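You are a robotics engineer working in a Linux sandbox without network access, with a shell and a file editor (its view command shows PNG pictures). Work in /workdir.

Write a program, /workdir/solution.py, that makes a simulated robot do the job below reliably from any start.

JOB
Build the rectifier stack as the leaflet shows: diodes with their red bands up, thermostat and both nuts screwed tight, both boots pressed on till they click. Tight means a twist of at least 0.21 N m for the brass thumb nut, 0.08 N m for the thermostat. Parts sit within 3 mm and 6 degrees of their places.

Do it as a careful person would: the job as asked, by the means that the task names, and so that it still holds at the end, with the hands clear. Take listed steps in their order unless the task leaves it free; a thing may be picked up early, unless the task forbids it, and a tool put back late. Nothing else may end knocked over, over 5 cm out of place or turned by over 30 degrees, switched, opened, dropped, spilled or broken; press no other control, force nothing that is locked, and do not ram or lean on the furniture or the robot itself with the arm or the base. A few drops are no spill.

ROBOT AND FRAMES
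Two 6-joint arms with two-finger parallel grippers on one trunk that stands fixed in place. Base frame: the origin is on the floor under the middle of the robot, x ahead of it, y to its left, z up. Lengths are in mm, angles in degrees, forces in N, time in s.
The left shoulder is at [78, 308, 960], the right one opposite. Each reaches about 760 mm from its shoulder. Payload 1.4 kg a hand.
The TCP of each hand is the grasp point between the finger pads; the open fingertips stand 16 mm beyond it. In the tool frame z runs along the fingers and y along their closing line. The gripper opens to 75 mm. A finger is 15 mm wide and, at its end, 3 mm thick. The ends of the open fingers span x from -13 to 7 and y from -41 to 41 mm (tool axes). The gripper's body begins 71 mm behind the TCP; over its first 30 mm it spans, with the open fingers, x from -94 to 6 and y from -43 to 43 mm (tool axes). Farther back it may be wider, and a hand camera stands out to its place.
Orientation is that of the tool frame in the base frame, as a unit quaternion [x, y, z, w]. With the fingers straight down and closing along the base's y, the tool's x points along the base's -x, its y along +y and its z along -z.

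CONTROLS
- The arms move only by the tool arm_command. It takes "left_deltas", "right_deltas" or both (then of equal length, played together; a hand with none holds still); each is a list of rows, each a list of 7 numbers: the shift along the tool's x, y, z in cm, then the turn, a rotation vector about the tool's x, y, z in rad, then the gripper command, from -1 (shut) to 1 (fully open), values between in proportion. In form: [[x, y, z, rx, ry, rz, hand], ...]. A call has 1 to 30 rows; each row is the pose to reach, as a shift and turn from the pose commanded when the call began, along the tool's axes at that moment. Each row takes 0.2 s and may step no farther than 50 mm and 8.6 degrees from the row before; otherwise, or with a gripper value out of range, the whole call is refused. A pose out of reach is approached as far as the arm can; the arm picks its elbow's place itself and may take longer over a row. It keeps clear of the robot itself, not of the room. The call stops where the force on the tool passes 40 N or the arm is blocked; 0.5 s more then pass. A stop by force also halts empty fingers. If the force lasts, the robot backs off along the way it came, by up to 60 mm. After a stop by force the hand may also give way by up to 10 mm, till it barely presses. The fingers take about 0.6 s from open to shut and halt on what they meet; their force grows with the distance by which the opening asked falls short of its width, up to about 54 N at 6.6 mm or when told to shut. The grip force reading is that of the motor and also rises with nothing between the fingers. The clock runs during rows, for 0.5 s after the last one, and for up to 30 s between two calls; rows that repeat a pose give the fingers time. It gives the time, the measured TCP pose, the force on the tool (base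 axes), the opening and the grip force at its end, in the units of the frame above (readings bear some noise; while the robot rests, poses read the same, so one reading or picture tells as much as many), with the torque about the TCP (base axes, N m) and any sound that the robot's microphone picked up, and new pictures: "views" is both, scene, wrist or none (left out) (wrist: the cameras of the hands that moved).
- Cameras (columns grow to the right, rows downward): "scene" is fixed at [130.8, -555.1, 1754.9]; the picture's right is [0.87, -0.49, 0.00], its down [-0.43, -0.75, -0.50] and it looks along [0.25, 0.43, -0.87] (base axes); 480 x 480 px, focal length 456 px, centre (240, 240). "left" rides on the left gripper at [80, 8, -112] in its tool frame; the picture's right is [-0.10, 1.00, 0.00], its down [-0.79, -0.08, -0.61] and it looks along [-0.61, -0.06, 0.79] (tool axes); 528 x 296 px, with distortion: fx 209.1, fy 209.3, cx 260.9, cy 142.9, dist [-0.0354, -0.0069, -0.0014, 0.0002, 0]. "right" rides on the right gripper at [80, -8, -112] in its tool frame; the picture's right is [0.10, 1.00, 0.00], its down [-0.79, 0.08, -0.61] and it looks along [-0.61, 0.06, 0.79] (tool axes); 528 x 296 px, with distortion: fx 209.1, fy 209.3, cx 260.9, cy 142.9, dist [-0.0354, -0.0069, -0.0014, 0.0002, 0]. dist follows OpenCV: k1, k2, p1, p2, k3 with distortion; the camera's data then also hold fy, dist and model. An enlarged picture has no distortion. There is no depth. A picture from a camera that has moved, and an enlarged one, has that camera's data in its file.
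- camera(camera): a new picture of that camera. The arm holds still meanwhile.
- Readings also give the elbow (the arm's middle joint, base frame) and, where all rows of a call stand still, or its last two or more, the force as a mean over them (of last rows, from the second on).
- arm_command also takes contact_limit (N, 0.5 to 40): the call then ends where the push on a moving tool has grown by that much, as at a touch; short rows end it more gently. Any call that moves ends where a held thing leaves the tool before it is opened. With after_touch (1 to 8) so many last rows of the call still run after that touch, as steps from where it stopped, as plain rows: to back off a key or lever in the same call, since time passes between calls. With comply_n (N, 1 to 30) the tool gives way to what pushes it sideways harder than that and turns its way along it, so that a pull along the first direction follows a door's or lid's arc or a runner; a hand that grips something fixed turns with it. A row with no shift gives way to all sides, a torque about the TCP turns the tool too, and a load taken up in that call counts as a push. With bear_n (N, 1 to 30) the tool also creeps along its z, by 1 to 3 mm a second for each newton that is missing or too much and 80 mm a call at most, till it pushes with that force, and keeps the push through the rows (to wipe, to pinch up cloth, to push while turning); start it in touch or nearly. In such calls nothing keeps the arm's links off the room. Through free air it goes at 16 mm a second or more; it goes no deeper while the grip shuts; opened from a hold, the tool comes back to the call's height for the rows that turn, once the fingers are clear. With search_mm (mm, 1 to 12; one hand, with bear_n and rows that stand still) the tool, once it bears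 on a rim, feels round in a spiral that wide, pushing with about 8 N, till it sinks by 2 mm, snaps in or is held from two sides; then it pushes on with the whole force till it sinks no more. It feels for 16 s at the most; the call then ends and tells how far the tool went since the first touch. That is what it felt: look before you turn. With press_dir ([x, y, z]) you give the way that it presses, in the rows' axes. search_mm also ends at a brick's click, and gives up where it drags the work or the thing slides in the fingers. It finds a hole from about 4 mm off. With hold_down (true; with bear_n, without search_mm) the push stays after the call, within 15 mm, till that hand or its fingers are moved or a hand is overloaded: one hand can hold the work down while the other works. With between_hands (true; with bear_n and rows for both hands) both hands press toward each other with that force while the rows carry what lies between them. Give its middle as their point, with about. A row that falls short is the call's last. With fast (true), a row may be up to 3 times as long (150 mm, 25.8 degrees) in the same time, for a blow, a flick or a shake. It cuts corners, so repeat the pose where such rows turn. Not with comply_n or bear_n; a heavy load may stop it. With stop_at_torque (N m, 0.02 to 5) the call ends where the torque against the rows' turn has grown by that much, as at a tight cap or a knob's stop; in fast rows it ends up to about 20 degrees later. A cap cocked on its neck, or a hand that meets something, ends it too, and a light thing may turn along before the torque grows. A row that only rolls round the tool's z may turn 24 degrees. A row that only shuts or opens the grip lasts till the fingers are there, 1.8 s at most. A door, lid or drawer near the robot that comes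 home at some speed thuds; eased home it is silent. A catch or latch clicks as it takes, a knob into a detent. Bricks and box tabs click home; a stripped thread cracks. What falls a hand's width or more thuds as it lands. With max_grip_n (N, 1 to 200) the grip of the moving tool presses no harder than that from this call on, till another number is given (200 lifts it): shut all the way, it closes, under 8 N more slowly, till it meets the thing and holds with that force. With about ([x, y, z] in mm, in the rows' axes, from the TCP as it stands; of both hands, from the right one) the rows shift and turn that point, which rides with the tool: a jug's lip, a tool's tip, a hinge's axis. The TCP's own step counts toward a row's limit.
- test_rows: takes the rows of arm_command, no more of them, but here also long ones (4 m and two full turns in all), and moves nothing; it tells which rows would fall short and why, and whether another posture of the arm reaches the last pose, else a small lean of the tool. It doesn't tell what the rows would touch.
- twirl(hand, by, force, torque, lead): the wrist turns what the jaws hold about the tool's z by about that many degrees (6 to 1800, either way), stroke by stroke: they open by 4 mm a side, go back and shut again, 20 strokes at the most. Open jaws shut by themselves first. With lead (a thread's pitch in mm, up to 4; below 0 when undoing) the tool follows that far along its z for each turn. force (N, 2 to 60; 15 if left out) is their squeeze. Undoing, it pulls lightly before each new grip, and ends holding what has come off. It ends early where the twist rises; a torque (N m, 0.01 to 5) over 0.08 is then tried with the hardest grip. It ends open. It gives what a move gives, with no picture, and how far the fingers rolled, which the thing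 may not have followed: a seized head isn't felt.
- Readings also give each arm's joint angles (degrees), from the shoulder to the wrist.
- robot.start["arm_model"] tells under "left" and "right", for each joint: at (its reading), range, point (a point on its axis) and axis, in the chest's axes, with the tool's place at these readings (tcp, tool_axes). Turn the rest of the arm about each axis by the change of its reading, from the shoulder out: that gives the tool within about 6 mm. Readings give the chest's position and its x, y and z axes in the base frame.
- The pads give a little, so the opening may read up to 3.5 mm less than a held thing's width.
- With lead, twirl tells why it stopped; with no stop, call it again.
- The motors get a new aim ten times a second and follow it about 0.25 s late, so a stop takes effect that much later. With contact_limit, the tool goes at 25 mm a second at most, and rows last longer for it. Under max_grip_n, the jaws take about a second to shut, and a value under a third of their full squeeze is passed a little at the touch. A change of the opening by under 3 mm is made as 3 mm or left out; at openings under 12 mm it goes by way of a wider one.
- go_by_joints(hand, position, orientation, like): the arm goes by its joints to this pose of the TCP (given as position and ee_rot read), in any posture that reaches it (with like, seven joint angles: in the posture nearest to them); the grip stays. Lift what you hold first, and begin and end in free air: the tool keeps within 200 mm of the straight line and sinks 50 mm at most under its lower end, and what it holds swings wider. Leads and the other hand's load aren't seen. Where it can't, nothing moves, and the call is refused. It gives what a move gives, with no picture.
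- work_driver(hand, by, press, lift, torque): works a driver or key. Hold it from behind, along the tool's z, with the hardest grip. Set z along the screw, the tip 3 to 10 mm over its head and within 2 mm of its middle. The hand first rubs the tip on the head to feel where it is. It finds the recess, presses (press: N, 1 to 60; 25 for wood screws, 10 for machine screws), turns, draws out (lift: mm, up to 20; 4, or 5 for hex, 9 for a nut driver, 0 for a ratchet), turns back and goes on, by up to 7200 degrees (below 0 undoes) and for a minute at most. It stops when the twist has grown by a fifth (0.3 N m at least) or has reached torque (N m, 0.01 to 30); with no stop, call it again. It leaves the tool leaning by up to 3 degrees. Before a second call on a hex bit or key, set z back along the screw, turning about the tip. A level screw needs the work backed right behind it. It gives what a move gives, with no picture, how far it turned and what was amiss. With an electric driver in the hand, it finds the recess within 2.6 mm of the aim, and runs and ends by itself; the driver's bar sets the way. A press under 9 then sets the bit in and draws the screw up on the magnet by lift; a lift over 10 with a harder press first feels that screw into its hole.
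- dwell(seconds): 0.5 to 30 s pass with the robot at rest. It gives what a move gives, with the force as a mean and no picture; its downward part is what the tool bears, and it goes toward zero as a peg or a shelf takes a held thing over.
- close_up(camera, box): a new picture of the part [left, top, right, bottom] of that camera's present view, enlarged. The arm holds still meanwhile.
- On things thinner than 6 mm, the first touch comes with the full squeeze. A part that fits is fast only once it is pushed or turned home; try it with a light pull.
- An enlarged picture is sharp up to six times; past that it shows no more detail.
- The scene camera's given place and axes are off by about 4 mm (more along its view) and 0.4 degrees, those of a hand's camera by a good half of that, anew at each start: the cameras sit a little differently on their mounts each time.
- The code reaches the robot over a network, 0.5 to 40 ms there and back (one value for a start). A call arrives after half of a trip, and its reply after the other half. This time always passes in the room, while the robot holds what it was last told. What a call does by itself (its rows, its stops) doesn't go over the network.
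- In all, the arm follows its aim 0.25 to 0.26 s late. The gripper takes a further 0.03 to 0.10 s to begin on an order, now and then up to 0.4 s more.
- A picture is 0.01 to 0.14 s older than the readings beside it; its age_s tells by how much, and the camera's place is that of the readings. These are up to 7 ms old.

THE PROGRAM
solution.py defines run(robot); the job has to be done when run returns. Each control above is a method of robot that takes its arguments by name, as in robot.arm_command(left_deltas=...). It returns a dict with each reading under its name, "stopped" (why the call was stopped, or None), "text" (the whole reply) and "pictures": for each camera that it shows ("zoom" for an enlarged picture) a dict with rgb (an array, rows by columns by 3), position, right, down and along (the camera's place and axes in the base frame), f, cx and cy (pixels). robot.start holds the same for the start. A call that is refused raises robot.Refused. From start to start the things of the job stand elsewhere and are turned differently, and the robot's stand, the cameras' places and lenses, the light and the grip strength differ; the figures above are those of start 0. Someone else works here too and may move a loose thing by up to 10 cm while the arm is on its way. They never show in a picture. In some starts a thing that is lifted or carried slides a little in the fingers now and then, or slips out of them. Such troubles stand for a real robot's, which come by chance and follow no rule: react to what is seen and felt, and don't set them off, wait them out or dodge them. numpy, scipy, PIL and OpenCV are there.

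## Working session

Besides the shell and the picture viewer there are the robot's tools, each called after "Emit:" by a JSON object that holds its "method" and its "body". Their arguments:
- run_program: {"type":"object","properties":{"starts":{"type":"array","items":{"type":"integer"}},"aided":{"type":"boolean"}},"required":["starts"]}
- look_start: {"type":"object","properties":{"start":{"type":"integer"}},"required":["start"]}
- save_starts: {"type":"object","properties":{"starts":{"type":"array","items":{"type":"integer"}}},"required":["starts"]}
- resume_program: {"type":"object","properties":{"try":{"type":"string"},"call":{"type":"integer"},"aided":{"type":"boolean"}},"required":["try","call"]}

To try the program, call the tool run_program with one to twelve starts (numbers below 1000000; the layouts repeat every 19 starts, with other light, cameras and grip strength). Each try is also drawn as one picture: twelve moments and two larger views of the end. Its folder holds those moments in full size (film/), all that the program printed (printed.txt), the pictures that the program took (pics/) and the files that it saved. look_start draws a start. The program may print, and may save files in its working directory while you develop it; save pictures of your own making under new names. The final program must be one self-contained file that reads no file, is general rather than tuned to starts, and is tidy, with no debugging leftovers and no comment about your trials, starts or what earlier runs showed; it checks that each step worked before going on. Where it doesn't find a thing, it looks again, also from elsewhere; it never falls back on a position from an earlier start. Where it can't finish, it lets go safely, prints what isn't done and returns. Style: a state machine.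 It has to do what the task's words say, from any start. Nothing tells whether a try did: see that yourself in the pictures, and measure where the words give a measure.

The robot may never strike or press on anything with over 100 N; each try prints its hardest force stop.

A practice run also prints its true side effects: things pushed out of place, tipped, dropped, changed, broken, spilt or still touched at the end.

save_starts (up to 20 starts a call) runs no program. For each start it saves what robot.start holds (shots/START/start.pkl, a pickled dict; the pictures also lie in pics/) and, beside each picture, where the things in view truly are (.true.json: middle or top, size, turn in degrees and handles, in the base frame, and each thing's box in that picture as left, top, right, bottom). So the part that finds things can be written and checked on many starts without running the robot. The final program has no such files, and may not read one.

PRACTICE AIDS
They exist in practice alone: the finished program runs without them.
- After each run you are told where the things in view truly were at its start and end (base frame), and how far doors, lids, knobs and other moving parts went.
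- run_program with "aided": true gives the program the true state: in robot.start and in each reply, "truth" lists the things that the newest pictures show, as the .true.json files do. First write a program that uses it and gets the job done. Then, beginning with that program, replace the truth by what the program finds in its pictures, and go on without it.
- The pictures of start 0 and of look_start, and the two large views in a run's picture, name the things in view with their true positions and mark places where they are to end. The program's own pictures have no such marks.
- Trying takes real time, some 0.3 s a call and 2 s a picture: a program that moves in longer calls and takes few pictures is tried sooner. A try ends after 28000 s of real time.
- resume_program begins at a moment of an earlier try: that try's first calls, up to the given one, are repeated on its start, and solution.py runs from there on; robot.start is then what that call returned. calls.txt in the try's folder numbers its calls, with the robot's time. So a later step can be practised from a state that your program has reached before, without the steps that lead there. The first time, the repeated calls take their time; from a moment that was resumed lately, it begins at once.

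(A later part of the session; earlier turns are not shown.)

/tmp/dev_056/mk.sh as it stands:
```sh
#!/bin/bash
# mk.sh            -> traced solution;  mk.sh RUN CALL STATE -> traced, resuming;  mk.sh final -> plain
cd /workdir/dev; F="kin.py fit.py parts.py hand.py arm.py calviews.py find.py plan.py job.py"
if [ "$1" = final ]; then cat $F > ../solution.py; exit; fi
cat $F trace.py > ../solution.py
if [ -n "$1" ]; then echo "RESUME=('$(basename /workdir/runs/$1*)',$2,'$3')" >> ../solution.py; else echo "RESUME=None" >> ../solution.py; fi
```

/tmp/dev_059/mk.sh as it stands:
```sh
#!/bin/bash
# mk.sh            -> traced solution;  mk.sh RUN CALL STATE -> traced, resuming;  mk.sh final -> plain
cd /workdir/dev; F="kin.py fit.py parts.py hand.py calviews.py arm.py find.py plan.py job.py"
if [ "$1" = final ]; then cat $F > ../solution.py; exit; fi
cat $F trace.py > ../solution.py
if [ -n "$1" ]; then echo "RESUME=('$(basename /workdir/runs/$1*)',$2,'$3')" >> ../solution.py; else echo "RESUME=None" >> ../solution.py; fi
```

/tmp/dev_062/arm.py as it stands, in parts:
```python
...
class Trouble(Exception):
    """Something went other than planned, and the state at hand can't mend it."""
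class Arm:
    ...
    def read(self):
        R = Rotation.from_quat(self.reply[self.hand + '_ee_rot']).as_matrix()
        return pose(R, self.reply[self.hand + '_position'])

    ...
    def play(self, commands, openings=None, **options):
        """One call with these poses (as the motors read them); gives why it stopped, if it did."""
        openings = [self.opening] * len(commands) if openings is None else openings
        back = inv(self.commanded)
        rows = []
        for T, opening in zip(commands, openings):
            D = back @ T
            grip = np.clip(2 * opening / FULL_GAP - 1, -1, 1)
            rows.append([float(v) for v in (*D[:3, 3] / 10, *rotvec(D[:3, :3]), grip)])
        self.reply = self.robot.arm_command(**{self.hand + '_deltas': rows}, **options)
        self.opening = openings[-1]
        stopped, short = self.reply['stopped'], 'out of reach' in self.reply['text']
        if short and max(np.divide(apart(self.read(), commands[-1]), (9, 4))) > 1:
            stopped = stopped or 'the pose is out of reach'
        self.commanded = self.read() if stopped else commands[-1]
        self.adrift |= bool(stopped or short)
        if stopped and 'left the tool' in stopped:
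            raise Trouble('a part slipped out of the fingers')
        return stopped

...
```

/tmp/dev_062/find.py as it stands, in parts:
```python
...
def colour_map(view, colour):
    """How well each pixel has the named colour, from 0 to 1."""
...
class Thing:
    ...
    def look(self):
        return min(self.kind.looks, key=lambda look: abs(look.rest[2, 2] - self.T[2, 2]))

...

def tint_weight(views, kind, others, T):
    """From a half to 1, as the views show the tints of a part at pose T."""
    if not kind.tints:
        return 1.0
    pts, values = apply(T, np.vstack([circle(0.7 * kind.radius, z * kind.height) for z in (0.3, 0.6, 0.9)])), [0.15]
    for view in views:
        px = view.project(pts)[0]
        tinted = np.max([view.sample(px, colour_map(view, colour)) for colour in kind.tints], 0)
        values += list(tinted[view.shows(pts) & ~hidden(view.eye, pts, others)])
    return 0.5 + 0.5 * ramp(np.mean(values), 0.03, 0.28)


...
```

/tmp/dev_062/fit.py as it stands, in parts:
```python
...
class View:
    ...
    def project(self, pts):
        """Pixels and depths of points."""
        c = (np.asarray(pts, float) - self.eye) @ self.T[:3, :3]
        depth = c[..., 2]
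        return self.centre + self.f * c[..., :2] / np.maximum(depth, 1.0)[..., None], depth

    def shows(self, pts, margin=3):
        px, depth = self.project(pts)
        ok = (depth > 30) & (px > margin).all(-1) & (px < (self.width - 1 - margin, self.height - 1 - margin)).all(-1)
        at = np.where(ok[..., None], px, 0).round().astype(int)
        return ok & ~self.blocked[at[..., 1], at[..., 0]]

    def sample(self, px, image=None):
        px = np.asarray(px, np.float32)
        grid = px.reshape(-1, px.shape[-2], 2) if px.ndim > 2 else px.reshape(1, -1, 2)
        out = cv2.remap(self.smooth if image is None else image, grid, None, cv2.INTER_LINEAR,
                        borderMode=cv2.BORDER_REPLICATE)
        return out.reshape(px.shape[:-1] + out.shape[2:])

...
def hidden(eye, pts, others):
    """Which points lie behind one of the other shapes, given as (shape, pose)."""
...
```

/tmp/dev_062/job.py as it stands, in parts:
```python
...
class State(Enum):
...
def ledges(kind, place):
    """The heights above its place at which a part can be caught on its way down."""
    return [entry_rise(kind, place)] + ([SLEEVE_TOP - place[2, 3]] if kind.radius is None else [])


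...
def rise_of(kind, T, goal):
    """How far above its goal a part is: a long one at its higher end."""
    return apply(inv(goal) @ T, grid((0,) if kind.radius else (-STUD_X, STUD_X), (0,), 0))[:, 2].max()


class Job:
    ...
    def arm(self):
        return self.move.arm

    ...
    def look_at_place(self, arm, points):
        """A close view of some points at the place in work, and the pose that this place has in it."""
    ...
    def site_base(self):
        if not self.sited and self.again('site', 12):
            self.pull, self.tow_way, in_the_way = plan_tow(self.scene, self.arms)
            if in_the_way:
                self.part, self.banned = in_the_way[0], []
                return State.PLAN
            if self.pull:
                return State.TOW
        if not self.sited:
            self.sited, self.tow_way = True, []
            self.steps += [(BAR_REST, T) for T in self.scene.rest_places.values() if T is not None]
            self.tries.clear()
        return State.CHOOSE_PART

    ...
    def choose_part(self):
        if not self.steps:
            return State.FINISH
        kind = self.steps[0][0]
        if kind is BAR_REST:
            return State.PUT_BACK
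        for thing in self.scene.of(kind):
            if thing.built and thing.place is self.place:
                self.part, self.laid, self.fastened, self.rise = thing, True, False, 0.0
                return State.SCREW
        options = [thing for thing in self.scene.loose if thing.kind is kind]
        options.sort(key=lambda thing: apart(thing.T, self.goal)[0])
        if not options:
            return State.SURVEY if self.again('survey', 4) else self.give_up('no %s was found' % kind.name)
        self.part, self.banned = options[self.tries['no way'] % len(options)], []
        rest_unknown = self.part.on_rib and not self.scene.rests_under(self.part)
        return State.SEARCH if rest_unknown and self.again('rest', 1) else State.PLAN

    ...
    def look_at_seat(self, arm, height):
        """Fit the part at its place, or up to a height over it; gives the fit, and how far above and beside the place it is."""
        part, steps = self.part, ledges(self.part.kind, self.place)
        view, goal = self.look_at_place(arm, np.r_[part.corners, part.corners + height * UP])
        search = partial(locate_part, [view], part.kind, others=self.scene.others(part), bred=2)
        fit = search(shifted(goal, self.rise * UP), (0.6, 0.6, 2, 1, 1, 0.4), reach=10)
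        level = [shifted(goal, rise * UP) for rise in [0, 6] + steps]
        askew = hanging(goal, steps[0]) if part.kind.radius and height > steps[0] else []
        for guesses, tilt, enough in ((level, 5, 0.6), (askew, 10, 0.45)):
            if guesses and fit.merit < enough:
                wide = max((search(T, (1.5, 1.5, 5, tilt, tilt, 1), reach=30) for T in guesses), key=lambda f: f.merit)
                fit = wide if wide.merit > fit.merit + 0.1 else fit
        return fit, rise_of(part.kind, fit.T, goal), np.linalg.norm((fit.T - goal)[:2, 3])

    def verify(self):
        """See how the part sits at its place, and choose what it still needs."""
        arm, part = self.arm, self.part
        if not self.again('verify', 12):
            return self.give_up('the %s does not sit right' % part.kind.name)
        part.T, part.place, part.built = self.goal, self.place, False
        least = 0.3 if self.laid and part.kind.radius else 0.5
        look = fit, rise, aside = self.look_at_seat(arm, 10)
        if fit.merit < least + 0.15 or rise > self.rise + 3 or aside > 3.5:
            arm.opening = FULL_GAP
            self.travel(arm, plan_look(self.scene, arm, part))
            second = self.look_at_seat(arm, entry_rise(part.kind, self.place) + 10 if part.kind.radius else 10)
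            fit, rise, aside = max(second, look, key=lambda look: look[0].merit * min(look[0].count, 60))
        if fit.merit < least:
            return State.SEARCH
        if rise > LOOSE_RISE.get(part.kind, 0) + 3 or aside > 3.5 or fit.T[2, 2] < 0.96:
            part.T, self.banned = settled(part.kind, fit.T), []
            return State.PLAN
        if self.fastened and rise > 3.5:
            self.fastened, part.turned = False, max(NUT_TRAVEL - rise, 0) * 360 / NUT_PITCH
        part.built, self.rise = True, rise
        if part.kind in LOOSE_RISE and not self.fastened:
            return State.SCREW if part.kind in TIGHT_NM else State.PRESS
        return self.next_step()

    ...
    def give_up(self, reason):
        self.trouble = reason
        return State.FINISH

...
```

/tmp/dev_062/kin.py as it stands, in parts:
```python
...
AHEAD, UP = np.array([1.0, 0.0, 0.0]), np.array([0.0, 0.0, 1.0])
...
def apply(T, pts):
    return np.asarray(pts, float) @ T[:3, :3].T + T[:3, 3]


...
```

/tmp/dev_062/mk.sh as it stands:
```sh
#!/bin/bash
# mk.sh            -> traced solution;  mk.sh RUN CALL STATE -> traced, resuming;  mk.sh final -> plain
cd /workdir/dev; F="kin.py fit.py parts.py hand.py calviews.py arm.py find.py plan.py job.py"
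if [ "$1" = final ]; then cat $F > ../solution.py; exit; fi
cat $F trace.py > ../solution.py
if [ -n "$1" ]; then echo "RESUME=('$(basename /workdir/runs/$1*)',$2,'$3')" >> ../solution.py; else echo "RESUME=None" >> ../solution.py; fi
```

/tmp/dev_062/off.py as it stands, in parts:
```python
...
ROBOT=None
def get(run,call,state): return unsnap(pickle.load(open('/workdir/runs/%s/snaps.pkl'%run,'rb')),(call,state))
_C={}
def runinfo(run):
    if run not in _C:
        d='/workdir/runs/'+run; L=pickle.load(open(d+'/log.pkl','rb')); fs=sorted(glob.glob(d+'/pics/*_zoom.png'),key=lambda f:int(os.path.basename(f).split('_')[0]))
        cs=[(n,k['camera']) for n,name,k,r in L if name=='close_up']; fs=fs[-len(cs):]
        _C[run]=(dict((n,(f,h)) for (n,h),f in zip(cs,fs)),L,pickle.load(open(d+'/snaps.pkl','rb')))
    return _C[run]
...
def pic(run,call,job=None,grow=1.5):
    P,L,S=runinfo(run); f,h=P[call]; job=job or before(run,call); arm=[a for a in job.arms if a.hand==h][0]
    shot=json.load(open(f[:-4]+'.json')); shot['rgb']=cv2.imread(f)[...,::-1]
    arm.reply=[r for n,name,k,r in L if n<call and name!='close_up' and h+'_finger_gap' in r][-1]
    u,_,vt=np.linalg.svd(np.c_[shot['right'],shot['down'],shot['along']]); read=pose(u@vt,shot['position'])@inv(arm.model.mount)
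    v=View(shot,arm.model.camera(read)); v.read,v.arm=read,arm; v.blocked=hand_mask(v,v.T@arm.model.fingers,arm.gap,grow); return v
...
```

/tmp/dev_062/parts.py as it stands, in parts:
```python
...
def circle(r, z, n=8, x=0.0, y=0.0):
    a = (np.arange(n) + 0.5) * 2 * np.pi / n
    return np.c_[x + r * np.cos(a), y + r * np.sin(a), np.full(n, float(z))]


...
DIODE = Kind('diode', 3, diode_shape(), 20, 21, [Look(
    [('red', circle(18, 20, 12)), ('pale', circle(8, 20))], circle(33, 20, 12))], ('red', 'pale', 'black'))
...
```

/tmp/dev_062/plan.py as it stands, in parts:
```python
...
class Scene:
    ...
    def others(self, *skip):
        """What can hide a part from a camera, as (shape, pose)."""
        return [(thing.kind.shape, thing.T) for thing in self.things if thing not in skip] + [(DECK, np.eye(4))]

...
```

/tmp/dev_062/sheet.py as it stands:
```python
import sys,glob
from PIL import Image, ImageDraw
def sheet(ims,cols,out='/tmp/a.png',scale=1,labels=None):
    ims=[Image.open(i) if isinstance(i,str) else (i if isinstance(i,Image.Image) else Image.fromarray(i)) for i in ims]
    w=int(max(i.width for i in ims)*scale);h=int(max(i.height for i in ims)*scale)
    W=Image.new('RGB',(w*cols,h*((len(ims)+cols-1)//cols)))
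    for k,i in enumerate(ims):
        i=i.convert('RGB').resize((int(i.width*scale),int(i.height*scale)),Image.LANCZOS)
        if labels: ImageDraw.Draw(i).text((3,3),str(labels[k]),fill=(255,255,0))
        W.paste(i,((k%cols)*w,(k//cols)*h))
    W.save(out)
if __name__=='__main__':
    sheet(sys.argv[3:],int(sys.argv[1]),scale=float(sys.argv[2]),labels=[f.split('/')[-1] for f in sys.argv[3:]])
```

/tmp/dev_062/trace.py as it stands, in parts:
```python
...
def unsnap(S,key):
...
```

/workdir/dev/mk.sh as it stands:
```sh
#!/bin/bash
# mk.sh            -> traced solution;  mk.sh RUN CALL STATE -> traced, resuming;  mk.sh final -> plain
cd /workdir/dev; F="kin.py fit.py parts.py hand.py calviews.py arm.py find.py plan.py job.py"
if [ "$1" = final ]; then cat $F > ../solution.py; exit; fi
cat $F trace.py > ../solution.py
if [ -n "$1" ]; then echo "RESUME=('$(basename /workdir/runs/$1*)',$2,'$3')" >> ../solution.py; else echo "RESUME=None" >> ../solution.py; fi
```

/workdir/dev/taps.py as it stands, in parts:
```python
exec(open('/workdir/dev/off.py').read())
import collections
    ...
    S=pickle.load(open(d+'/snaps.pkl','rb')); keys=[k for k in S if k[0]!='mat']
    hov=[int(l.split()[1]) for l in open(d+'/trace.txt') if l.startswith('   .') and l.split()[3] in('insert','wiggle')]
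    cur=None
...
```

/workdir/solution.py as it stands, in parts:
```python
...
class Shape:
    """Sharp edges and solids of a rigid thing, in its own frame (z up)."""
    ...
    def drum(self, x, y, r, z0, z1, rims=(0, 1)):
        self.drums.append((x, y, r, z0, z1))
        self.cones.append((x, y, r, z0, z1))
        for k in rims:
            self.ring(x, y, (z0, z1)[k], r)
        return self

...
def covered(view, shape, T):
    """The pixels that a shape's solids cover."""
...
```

```bash
cd /workdir/dev; cat > /tmp/band.py <<'E'
exec(open('/workdir/dev/off.py').read())
import re
out=[]; crops=[]
for d in sorted(glob.glob('/workdir/runs/062_*')+glob.glob('/workdir/runs/059_*')+glob.glob('/workdir/runs/057_*')):
    run=os.path.basename(d)
    if not os.path.exists(d+'/snaps.pkl'): continue
    for l in open(d+'/trace.txt'):
        w=l.split()
        if len(w)==3 and w[1]=='VERIFY' and w[2]=='diode':
            n=int(w[0])
            try:
                P,L,S=runinfo(run); job=unsnap(S,(n,'VERIFY')); arm=job.arm; k=[n]; vs=[]
                def picture(*a,**o):
                    k[0]+=1; v=pic(run,k[0],job); vs.append(v); return v
                arm.picture=picture
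                job.part.T,job.part.place,job.part.built=job.goal,job.place,False
                fit,rise,aside=job.look_at_seat(arm,10)
            except Exception as e: print(run,n,'err',repr(e)); continue
            v=vs[-1]; others=job.scene.others(job.part)
            def share(pts,c='red'):
                pts=apply(fit.T,pts); ok=v.shows(pts)&~hidden(v.eye,pts,others)
                return v.sample(v.project(pts)[0],colour_map(v,c))[ok].mean() if ok.any() else -1, int(ok.sum())
            r=share(circle(18,20,24)); c=share(circle(8,20,12)); 
            print(run,n,'merit %.2f red %.2f n%d  centre red %.2f'%(fit.merit,r[0],r[1],c[0]),flush=True)
            out.append(r[0]); crops.append((r[0],v.rgb))
    _C.clear()
crops.sort(key=lambda c:c[0])
sel=crops[:6]+crops[-3:]
cv2.imwrite('/tmp/a.png',np.vstack([np.hstack([c[1] for c in sel[i:i+3]]) for i in (0,3,6)])[...,::-1])
print(np.percentile(out,[0,5,25,50,100]),len(out))
E
timeout 560 python3 /tmp/band.py 2>&1 | sort -k6 -n | (head -14; echo ...; tail -3)
```

```text
[0.54 0.98 1.   1.   1.  ] 91
059_start319 582 merit 0.23 red 0.54 n24  centre red 0.25
057_start302 367 merit 0.59 red 0.88 n24  centre red 0.00
057_start309 301 merit 0.73 red 0.91 n24  centre red 0.00
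059_start319 789 merit 0.65 red 0.95 n24  centre red 0.00
062_start340 368 merit 0.58 red 0.97 n24  centre red 0.00
057_start302 330 merit 0.61 red 0.99 n24  centre red 0.00
057_start300 354 merit 0.72 red 1.00 n24  centre red 0.00
057_start300 371 merit 0.74 red 1.00 n24  centre red 0.00
057_start300 391 merit 0.72 red 1.00 n24  centre red 0.00
057_start301 300 merit 0.68 red 1.00 n24  centre red 0.00
057_start301 319 merit 0.70 red 1.00 n24  centre red 0.00
057_start301 337 merit 0.74 red 1.00 n24  centre red 0.00
057_start302 347 merit 0.63 red 1.00 n24  centre red 0.00
...
```

View /tmp/a.png

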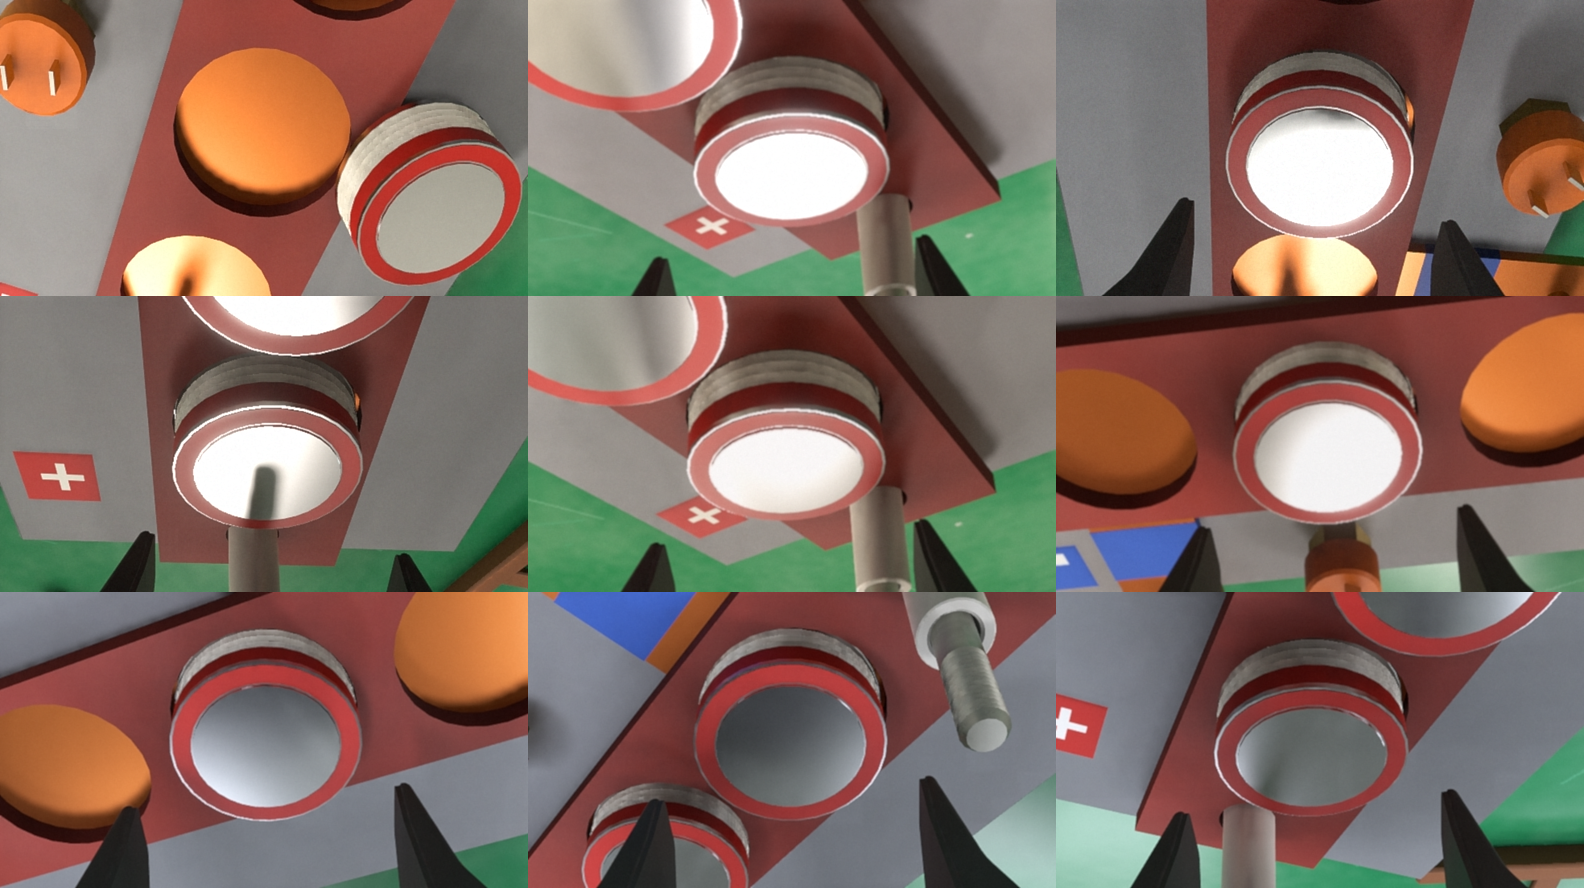

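```bash
cd /workdir/dev; cp job.py job_v5.py; cp find.py find_v5.py; cat ed.py; python3 - <<'E'
def sub(f,a,b):
    s=open(f).read(); assert s.count(a)==1,(f,a,s.count(a)); open(f,'w').write(s.replace(a,b))
sub('find.py','''def tint_weight(views, kind, others, T):''','''def lacks_band(view, T, others):
    """Whether a view shows the top of a diode at pose T without the red band."""
    pts = apply(T, circle(18, DIODE.height, 24))
    seen = view.shows(pts) & ~hidden(view.eye, pts, others)
    return view.sample(view.project(pts)[0], colour_map(view, 'red'))[seen].sum() < 0.25 * seen.sum()


def tint_weight(views, kind, others, T):''')
sub('job.py','''        """Fit the part at its place, or up to a height over it; gives the fit, and how far above and beside the place it is."""
        part, steps = self.part, ledges(self.part.kind, self.place)
        view, goal = self.look_at_place(arm, np.r_[part.corners, part.corners + height * UP])
        search = partial(locate_part, [view], part.kind, others=self.scene.others(part), bred=2)
''','''        """Fit the part at its place, or up to a height over it.

        Gives the fit, how far above and beside the place it is, and whether it is a diode the wrong way up.
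        """
        part, steps = self.part, ledges(self.part.kind, self.place)
        view, goal = self.look_at_place(arm, np.r_[part.corners, part.corners + height * UP])
        others = self.scene.others(part)
        search = partial(locate_part, [view], part.kind, others=others, bred=2)
''')
sub('job.py','''        return fit, rise_of(part.kind, fit.T, goal), np.linalg.norm((fit.T - goal)[:2, 3])
''','''        flipped = part.kind is DIODE and lacks_band(view, fit.T, others)
        return fit, rise_of(part.kind, fit.T, goal), np.linalg.norm((fit.T - goal)[:2, 3]), flipped
''')
sub('job.py','''        look = fit, rise, aside = self.look_at_seat(arm, 10)
        if fit.merit < least + 0.15 or rise > self.rise + 3 or aside > 3.5:
''','''        look = fit, rise, aside, flipped = self.look_at_seat(arm, 10)
        if fit.merit < least + 0.15 or rise > self.rise + 3 or aside > 3.5 or flipped:
''')
sub('job.py','''            fit, rise, aside = max(second, look, key=lambda look: look[0].merit * min(look[0].count, 60))
''','''            fit, rise, aside, _ = max(second, look, key=lambda look: look[0].merit * min(look[0].count, 60))
            flipped = flipped and second[-1]
''')
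sub('job.py','''            return State.PLAN
        if self.fastened and rise > 3.5:
''','''            return State.PLAN
        if flipped:
            return self.give_up('a diode lies with its red band down')
        if self.fastened and rise > 3.5:
''')
sub('job.py','''            return State.FINISH
        part = self.part
        if self.move:
''','''            return State.FINISH
        part = self.part
        print('Recovering: %s.' % self.trouble)
        if self.move:
''')
sub('arm.py','''raise Trouble('a part slipped out of the fingers')''','''raise Trouble('a part slipped out of the %s hand' % self.hand)''')
E
diff job_v5.py job.py; sed -n 1,60p fit.py | grep -n "def sample" ; grep -n "def sample" -A10 fit.py; grep -n "class Fit" -A16 fit.py
```

```text
def sub(name,*pairs):
    p='/workdir/dev/'+name+'.py'; s=open(p).read()
    for a,b in zip(pairs[::2],pairs[1::2]):
        assert s.count(a)==1,(name,s.count(a),a[:70])
        s=s.replace(a,b)
    open(p,'w').write(s)
def between(name,a,b,new):
    p='/workdir/dev/'+name+'.py'; s=open(p).read(); assert s.count(a)==1,(name,s.count(a),a); i=s.index(a); j=s.index(b,i+1) if b else len(s)
    open(p,'w').write(s[:i]+new+s[j:])
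718c718,721
<         """Fit the part at its place, or up to a height over it; gives the fit, and how far above and beside the place it is."""
---
>         """Fit the part at its place, or up to a height over it.
> 
>         Gives the fit, how far above and beside the place it is, and whether it is a diode the wrong way up.
>         """
721c724,725
<         search = partial(locate_part, [view], part.kind, others=self.scene.others(part), bred=2)
---
>         others = self.scene.others(part)
>         search = partial(locate_part, [view], part.kind, others=others, bred=2)
729c733,734
<         return fit, rise_of(part.kind, fit.T, goal), np.linalg.norm((fit.T - goal)[:2, 3])
---
>         flipped = part.kind is DIODE and lacks_band(view, fit.T, others)
>         return fit, rise_of(part.kind, fit.T, goal), np.linalg.norm((fit.T - goal)[:2, 3]), flipped
738,739c743,744
<         look = fit, rise, aside = self.look_at_seat(arm, 10)
<         if fit.merit < least + 0.15 or rise > self.rise + 3 or aside > 3.5:
---
>         look = fit, rise, aside, flipped = self.look_at_seat(arm, 10)
>         if fit.merit < least + 0.15 or rise > self.rise + 3 or aside > 3.5 or flipped:
743c748,749
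<             fit, rise, aside = max(second, look, key=lambda look: look[0].merit * min(look[0].count, 60))
---
>             fit, rise, aside, _ = max(second, look, key=lambda look: look[0].merit * min(look[0].count, 60))
>             flipped = flipped and second[-1]
748a755,756
>         if flipped:
>             return self.give_up('a diode lies with its red band down')
861a870
>         print('Recovering: %s.' % self.trouble)
153:    def sample(self, px, image=None):
154-        px = np.asarray(px, np.float32)
155-        grid = px.reshape(-1, px.shape[-2], 2) if px.ndim > 2 else px.reshape(1, -1, 2)
156-        out = cv2.remap(self.smooth if image is None else image, grid, None, cv2.INTER_LINEAR,
157-                        borderMode=cv2.BORDER_REPLICATE)
158-        return out.reshape(px.shape[:-1] + out.shape[2:])
159-
160-    def edge_maps(self):
161-        """Saturated edge strength across each of twelve directions."""
162-        if self.edges is None:
163-            img = cv2.GaussianBlur(self.smooth, (0, 0), 0.9)
232:class Fit:
233-    """A fitted pose, the share of edge points that agree with it, and its spread."""
234-
235-    def __init__(self, T, share=0.0, count=0, cov=None, pivot=None, cost=0.0):
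236-        self.T, self.share, self.count, self.cov, self.pivot, self.cost = T, share, count, cov, pivot, cost
237-
238-    @property
239-    def merit(self):
240-        return self.share - 0.006 * self.cost
241-
242-
243-def refine(views, shape, guess, sigma, pivot, others=(), start=None, reaches=(5, 3.5, 2.5, 2, 2)):
244-    """Robust least-squares fit of a shape's edges; sigma holds the doubt in the guess (mm, degrees)."""
245-    prior = np.diag(1 / (np.asarray(sigma, float) * np.repeat([1, np.pi / 180], 3)) ** 2)
246-    move = np.zeros(6) if start is None else start.copy()
247-    for reach in reaches:
248-        T = twist(guess, move, pivot)
```

```bash
cd /workdir/dev; cat > /tmp/band2.py <<'E'
exec(open('/workdir/dev/off.py').read())
res=[]
for d in sorted(glob.glob('/workdir/runs/062_*'))[:5]:
    run=os.path.basename(d)
    for l in open(d+'/trace.txt'):
        w=l.split()
        if len(w)==3 and w[1]=='VERIFY' and w[2]=='diode':
            n=int(w[0]); row=[]
            for grey in (0,1):
                P,L,S=runinfo(run); job=unsnap(S,(n,'VERIFY')); arm=job.arm; k=[n]
                def picture(*a,**o):
                    k[0]+=1; v=pic(run,k[0],job)
                    if grey and k[0]==n+2:
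                        top=Shape().drum(0,0,22,13,20.5); m=covered(v,top,job.goal)
                        sm=v.smooth; sm[m]=sm[m].mean(1,keepdims=True); v.colours={}
                    return v
                arm.picture=picture
                job.part.T,job.part.place,job.part.built=job.goal,job.place,False
                r=job.look_at_seat(arm,10); row.append(bool(r[3]))
            res.append(tuple(row))
    _C.clear()
print(Counter(res))
E
timeout 500 python3 /tmp/band2.py 2>&1 | tail -5; ./mk.sh; python3 -m pyflakes ../solution.py 2>/dev/null | head -5
```

```text
Counter({(False, True): 15})
```

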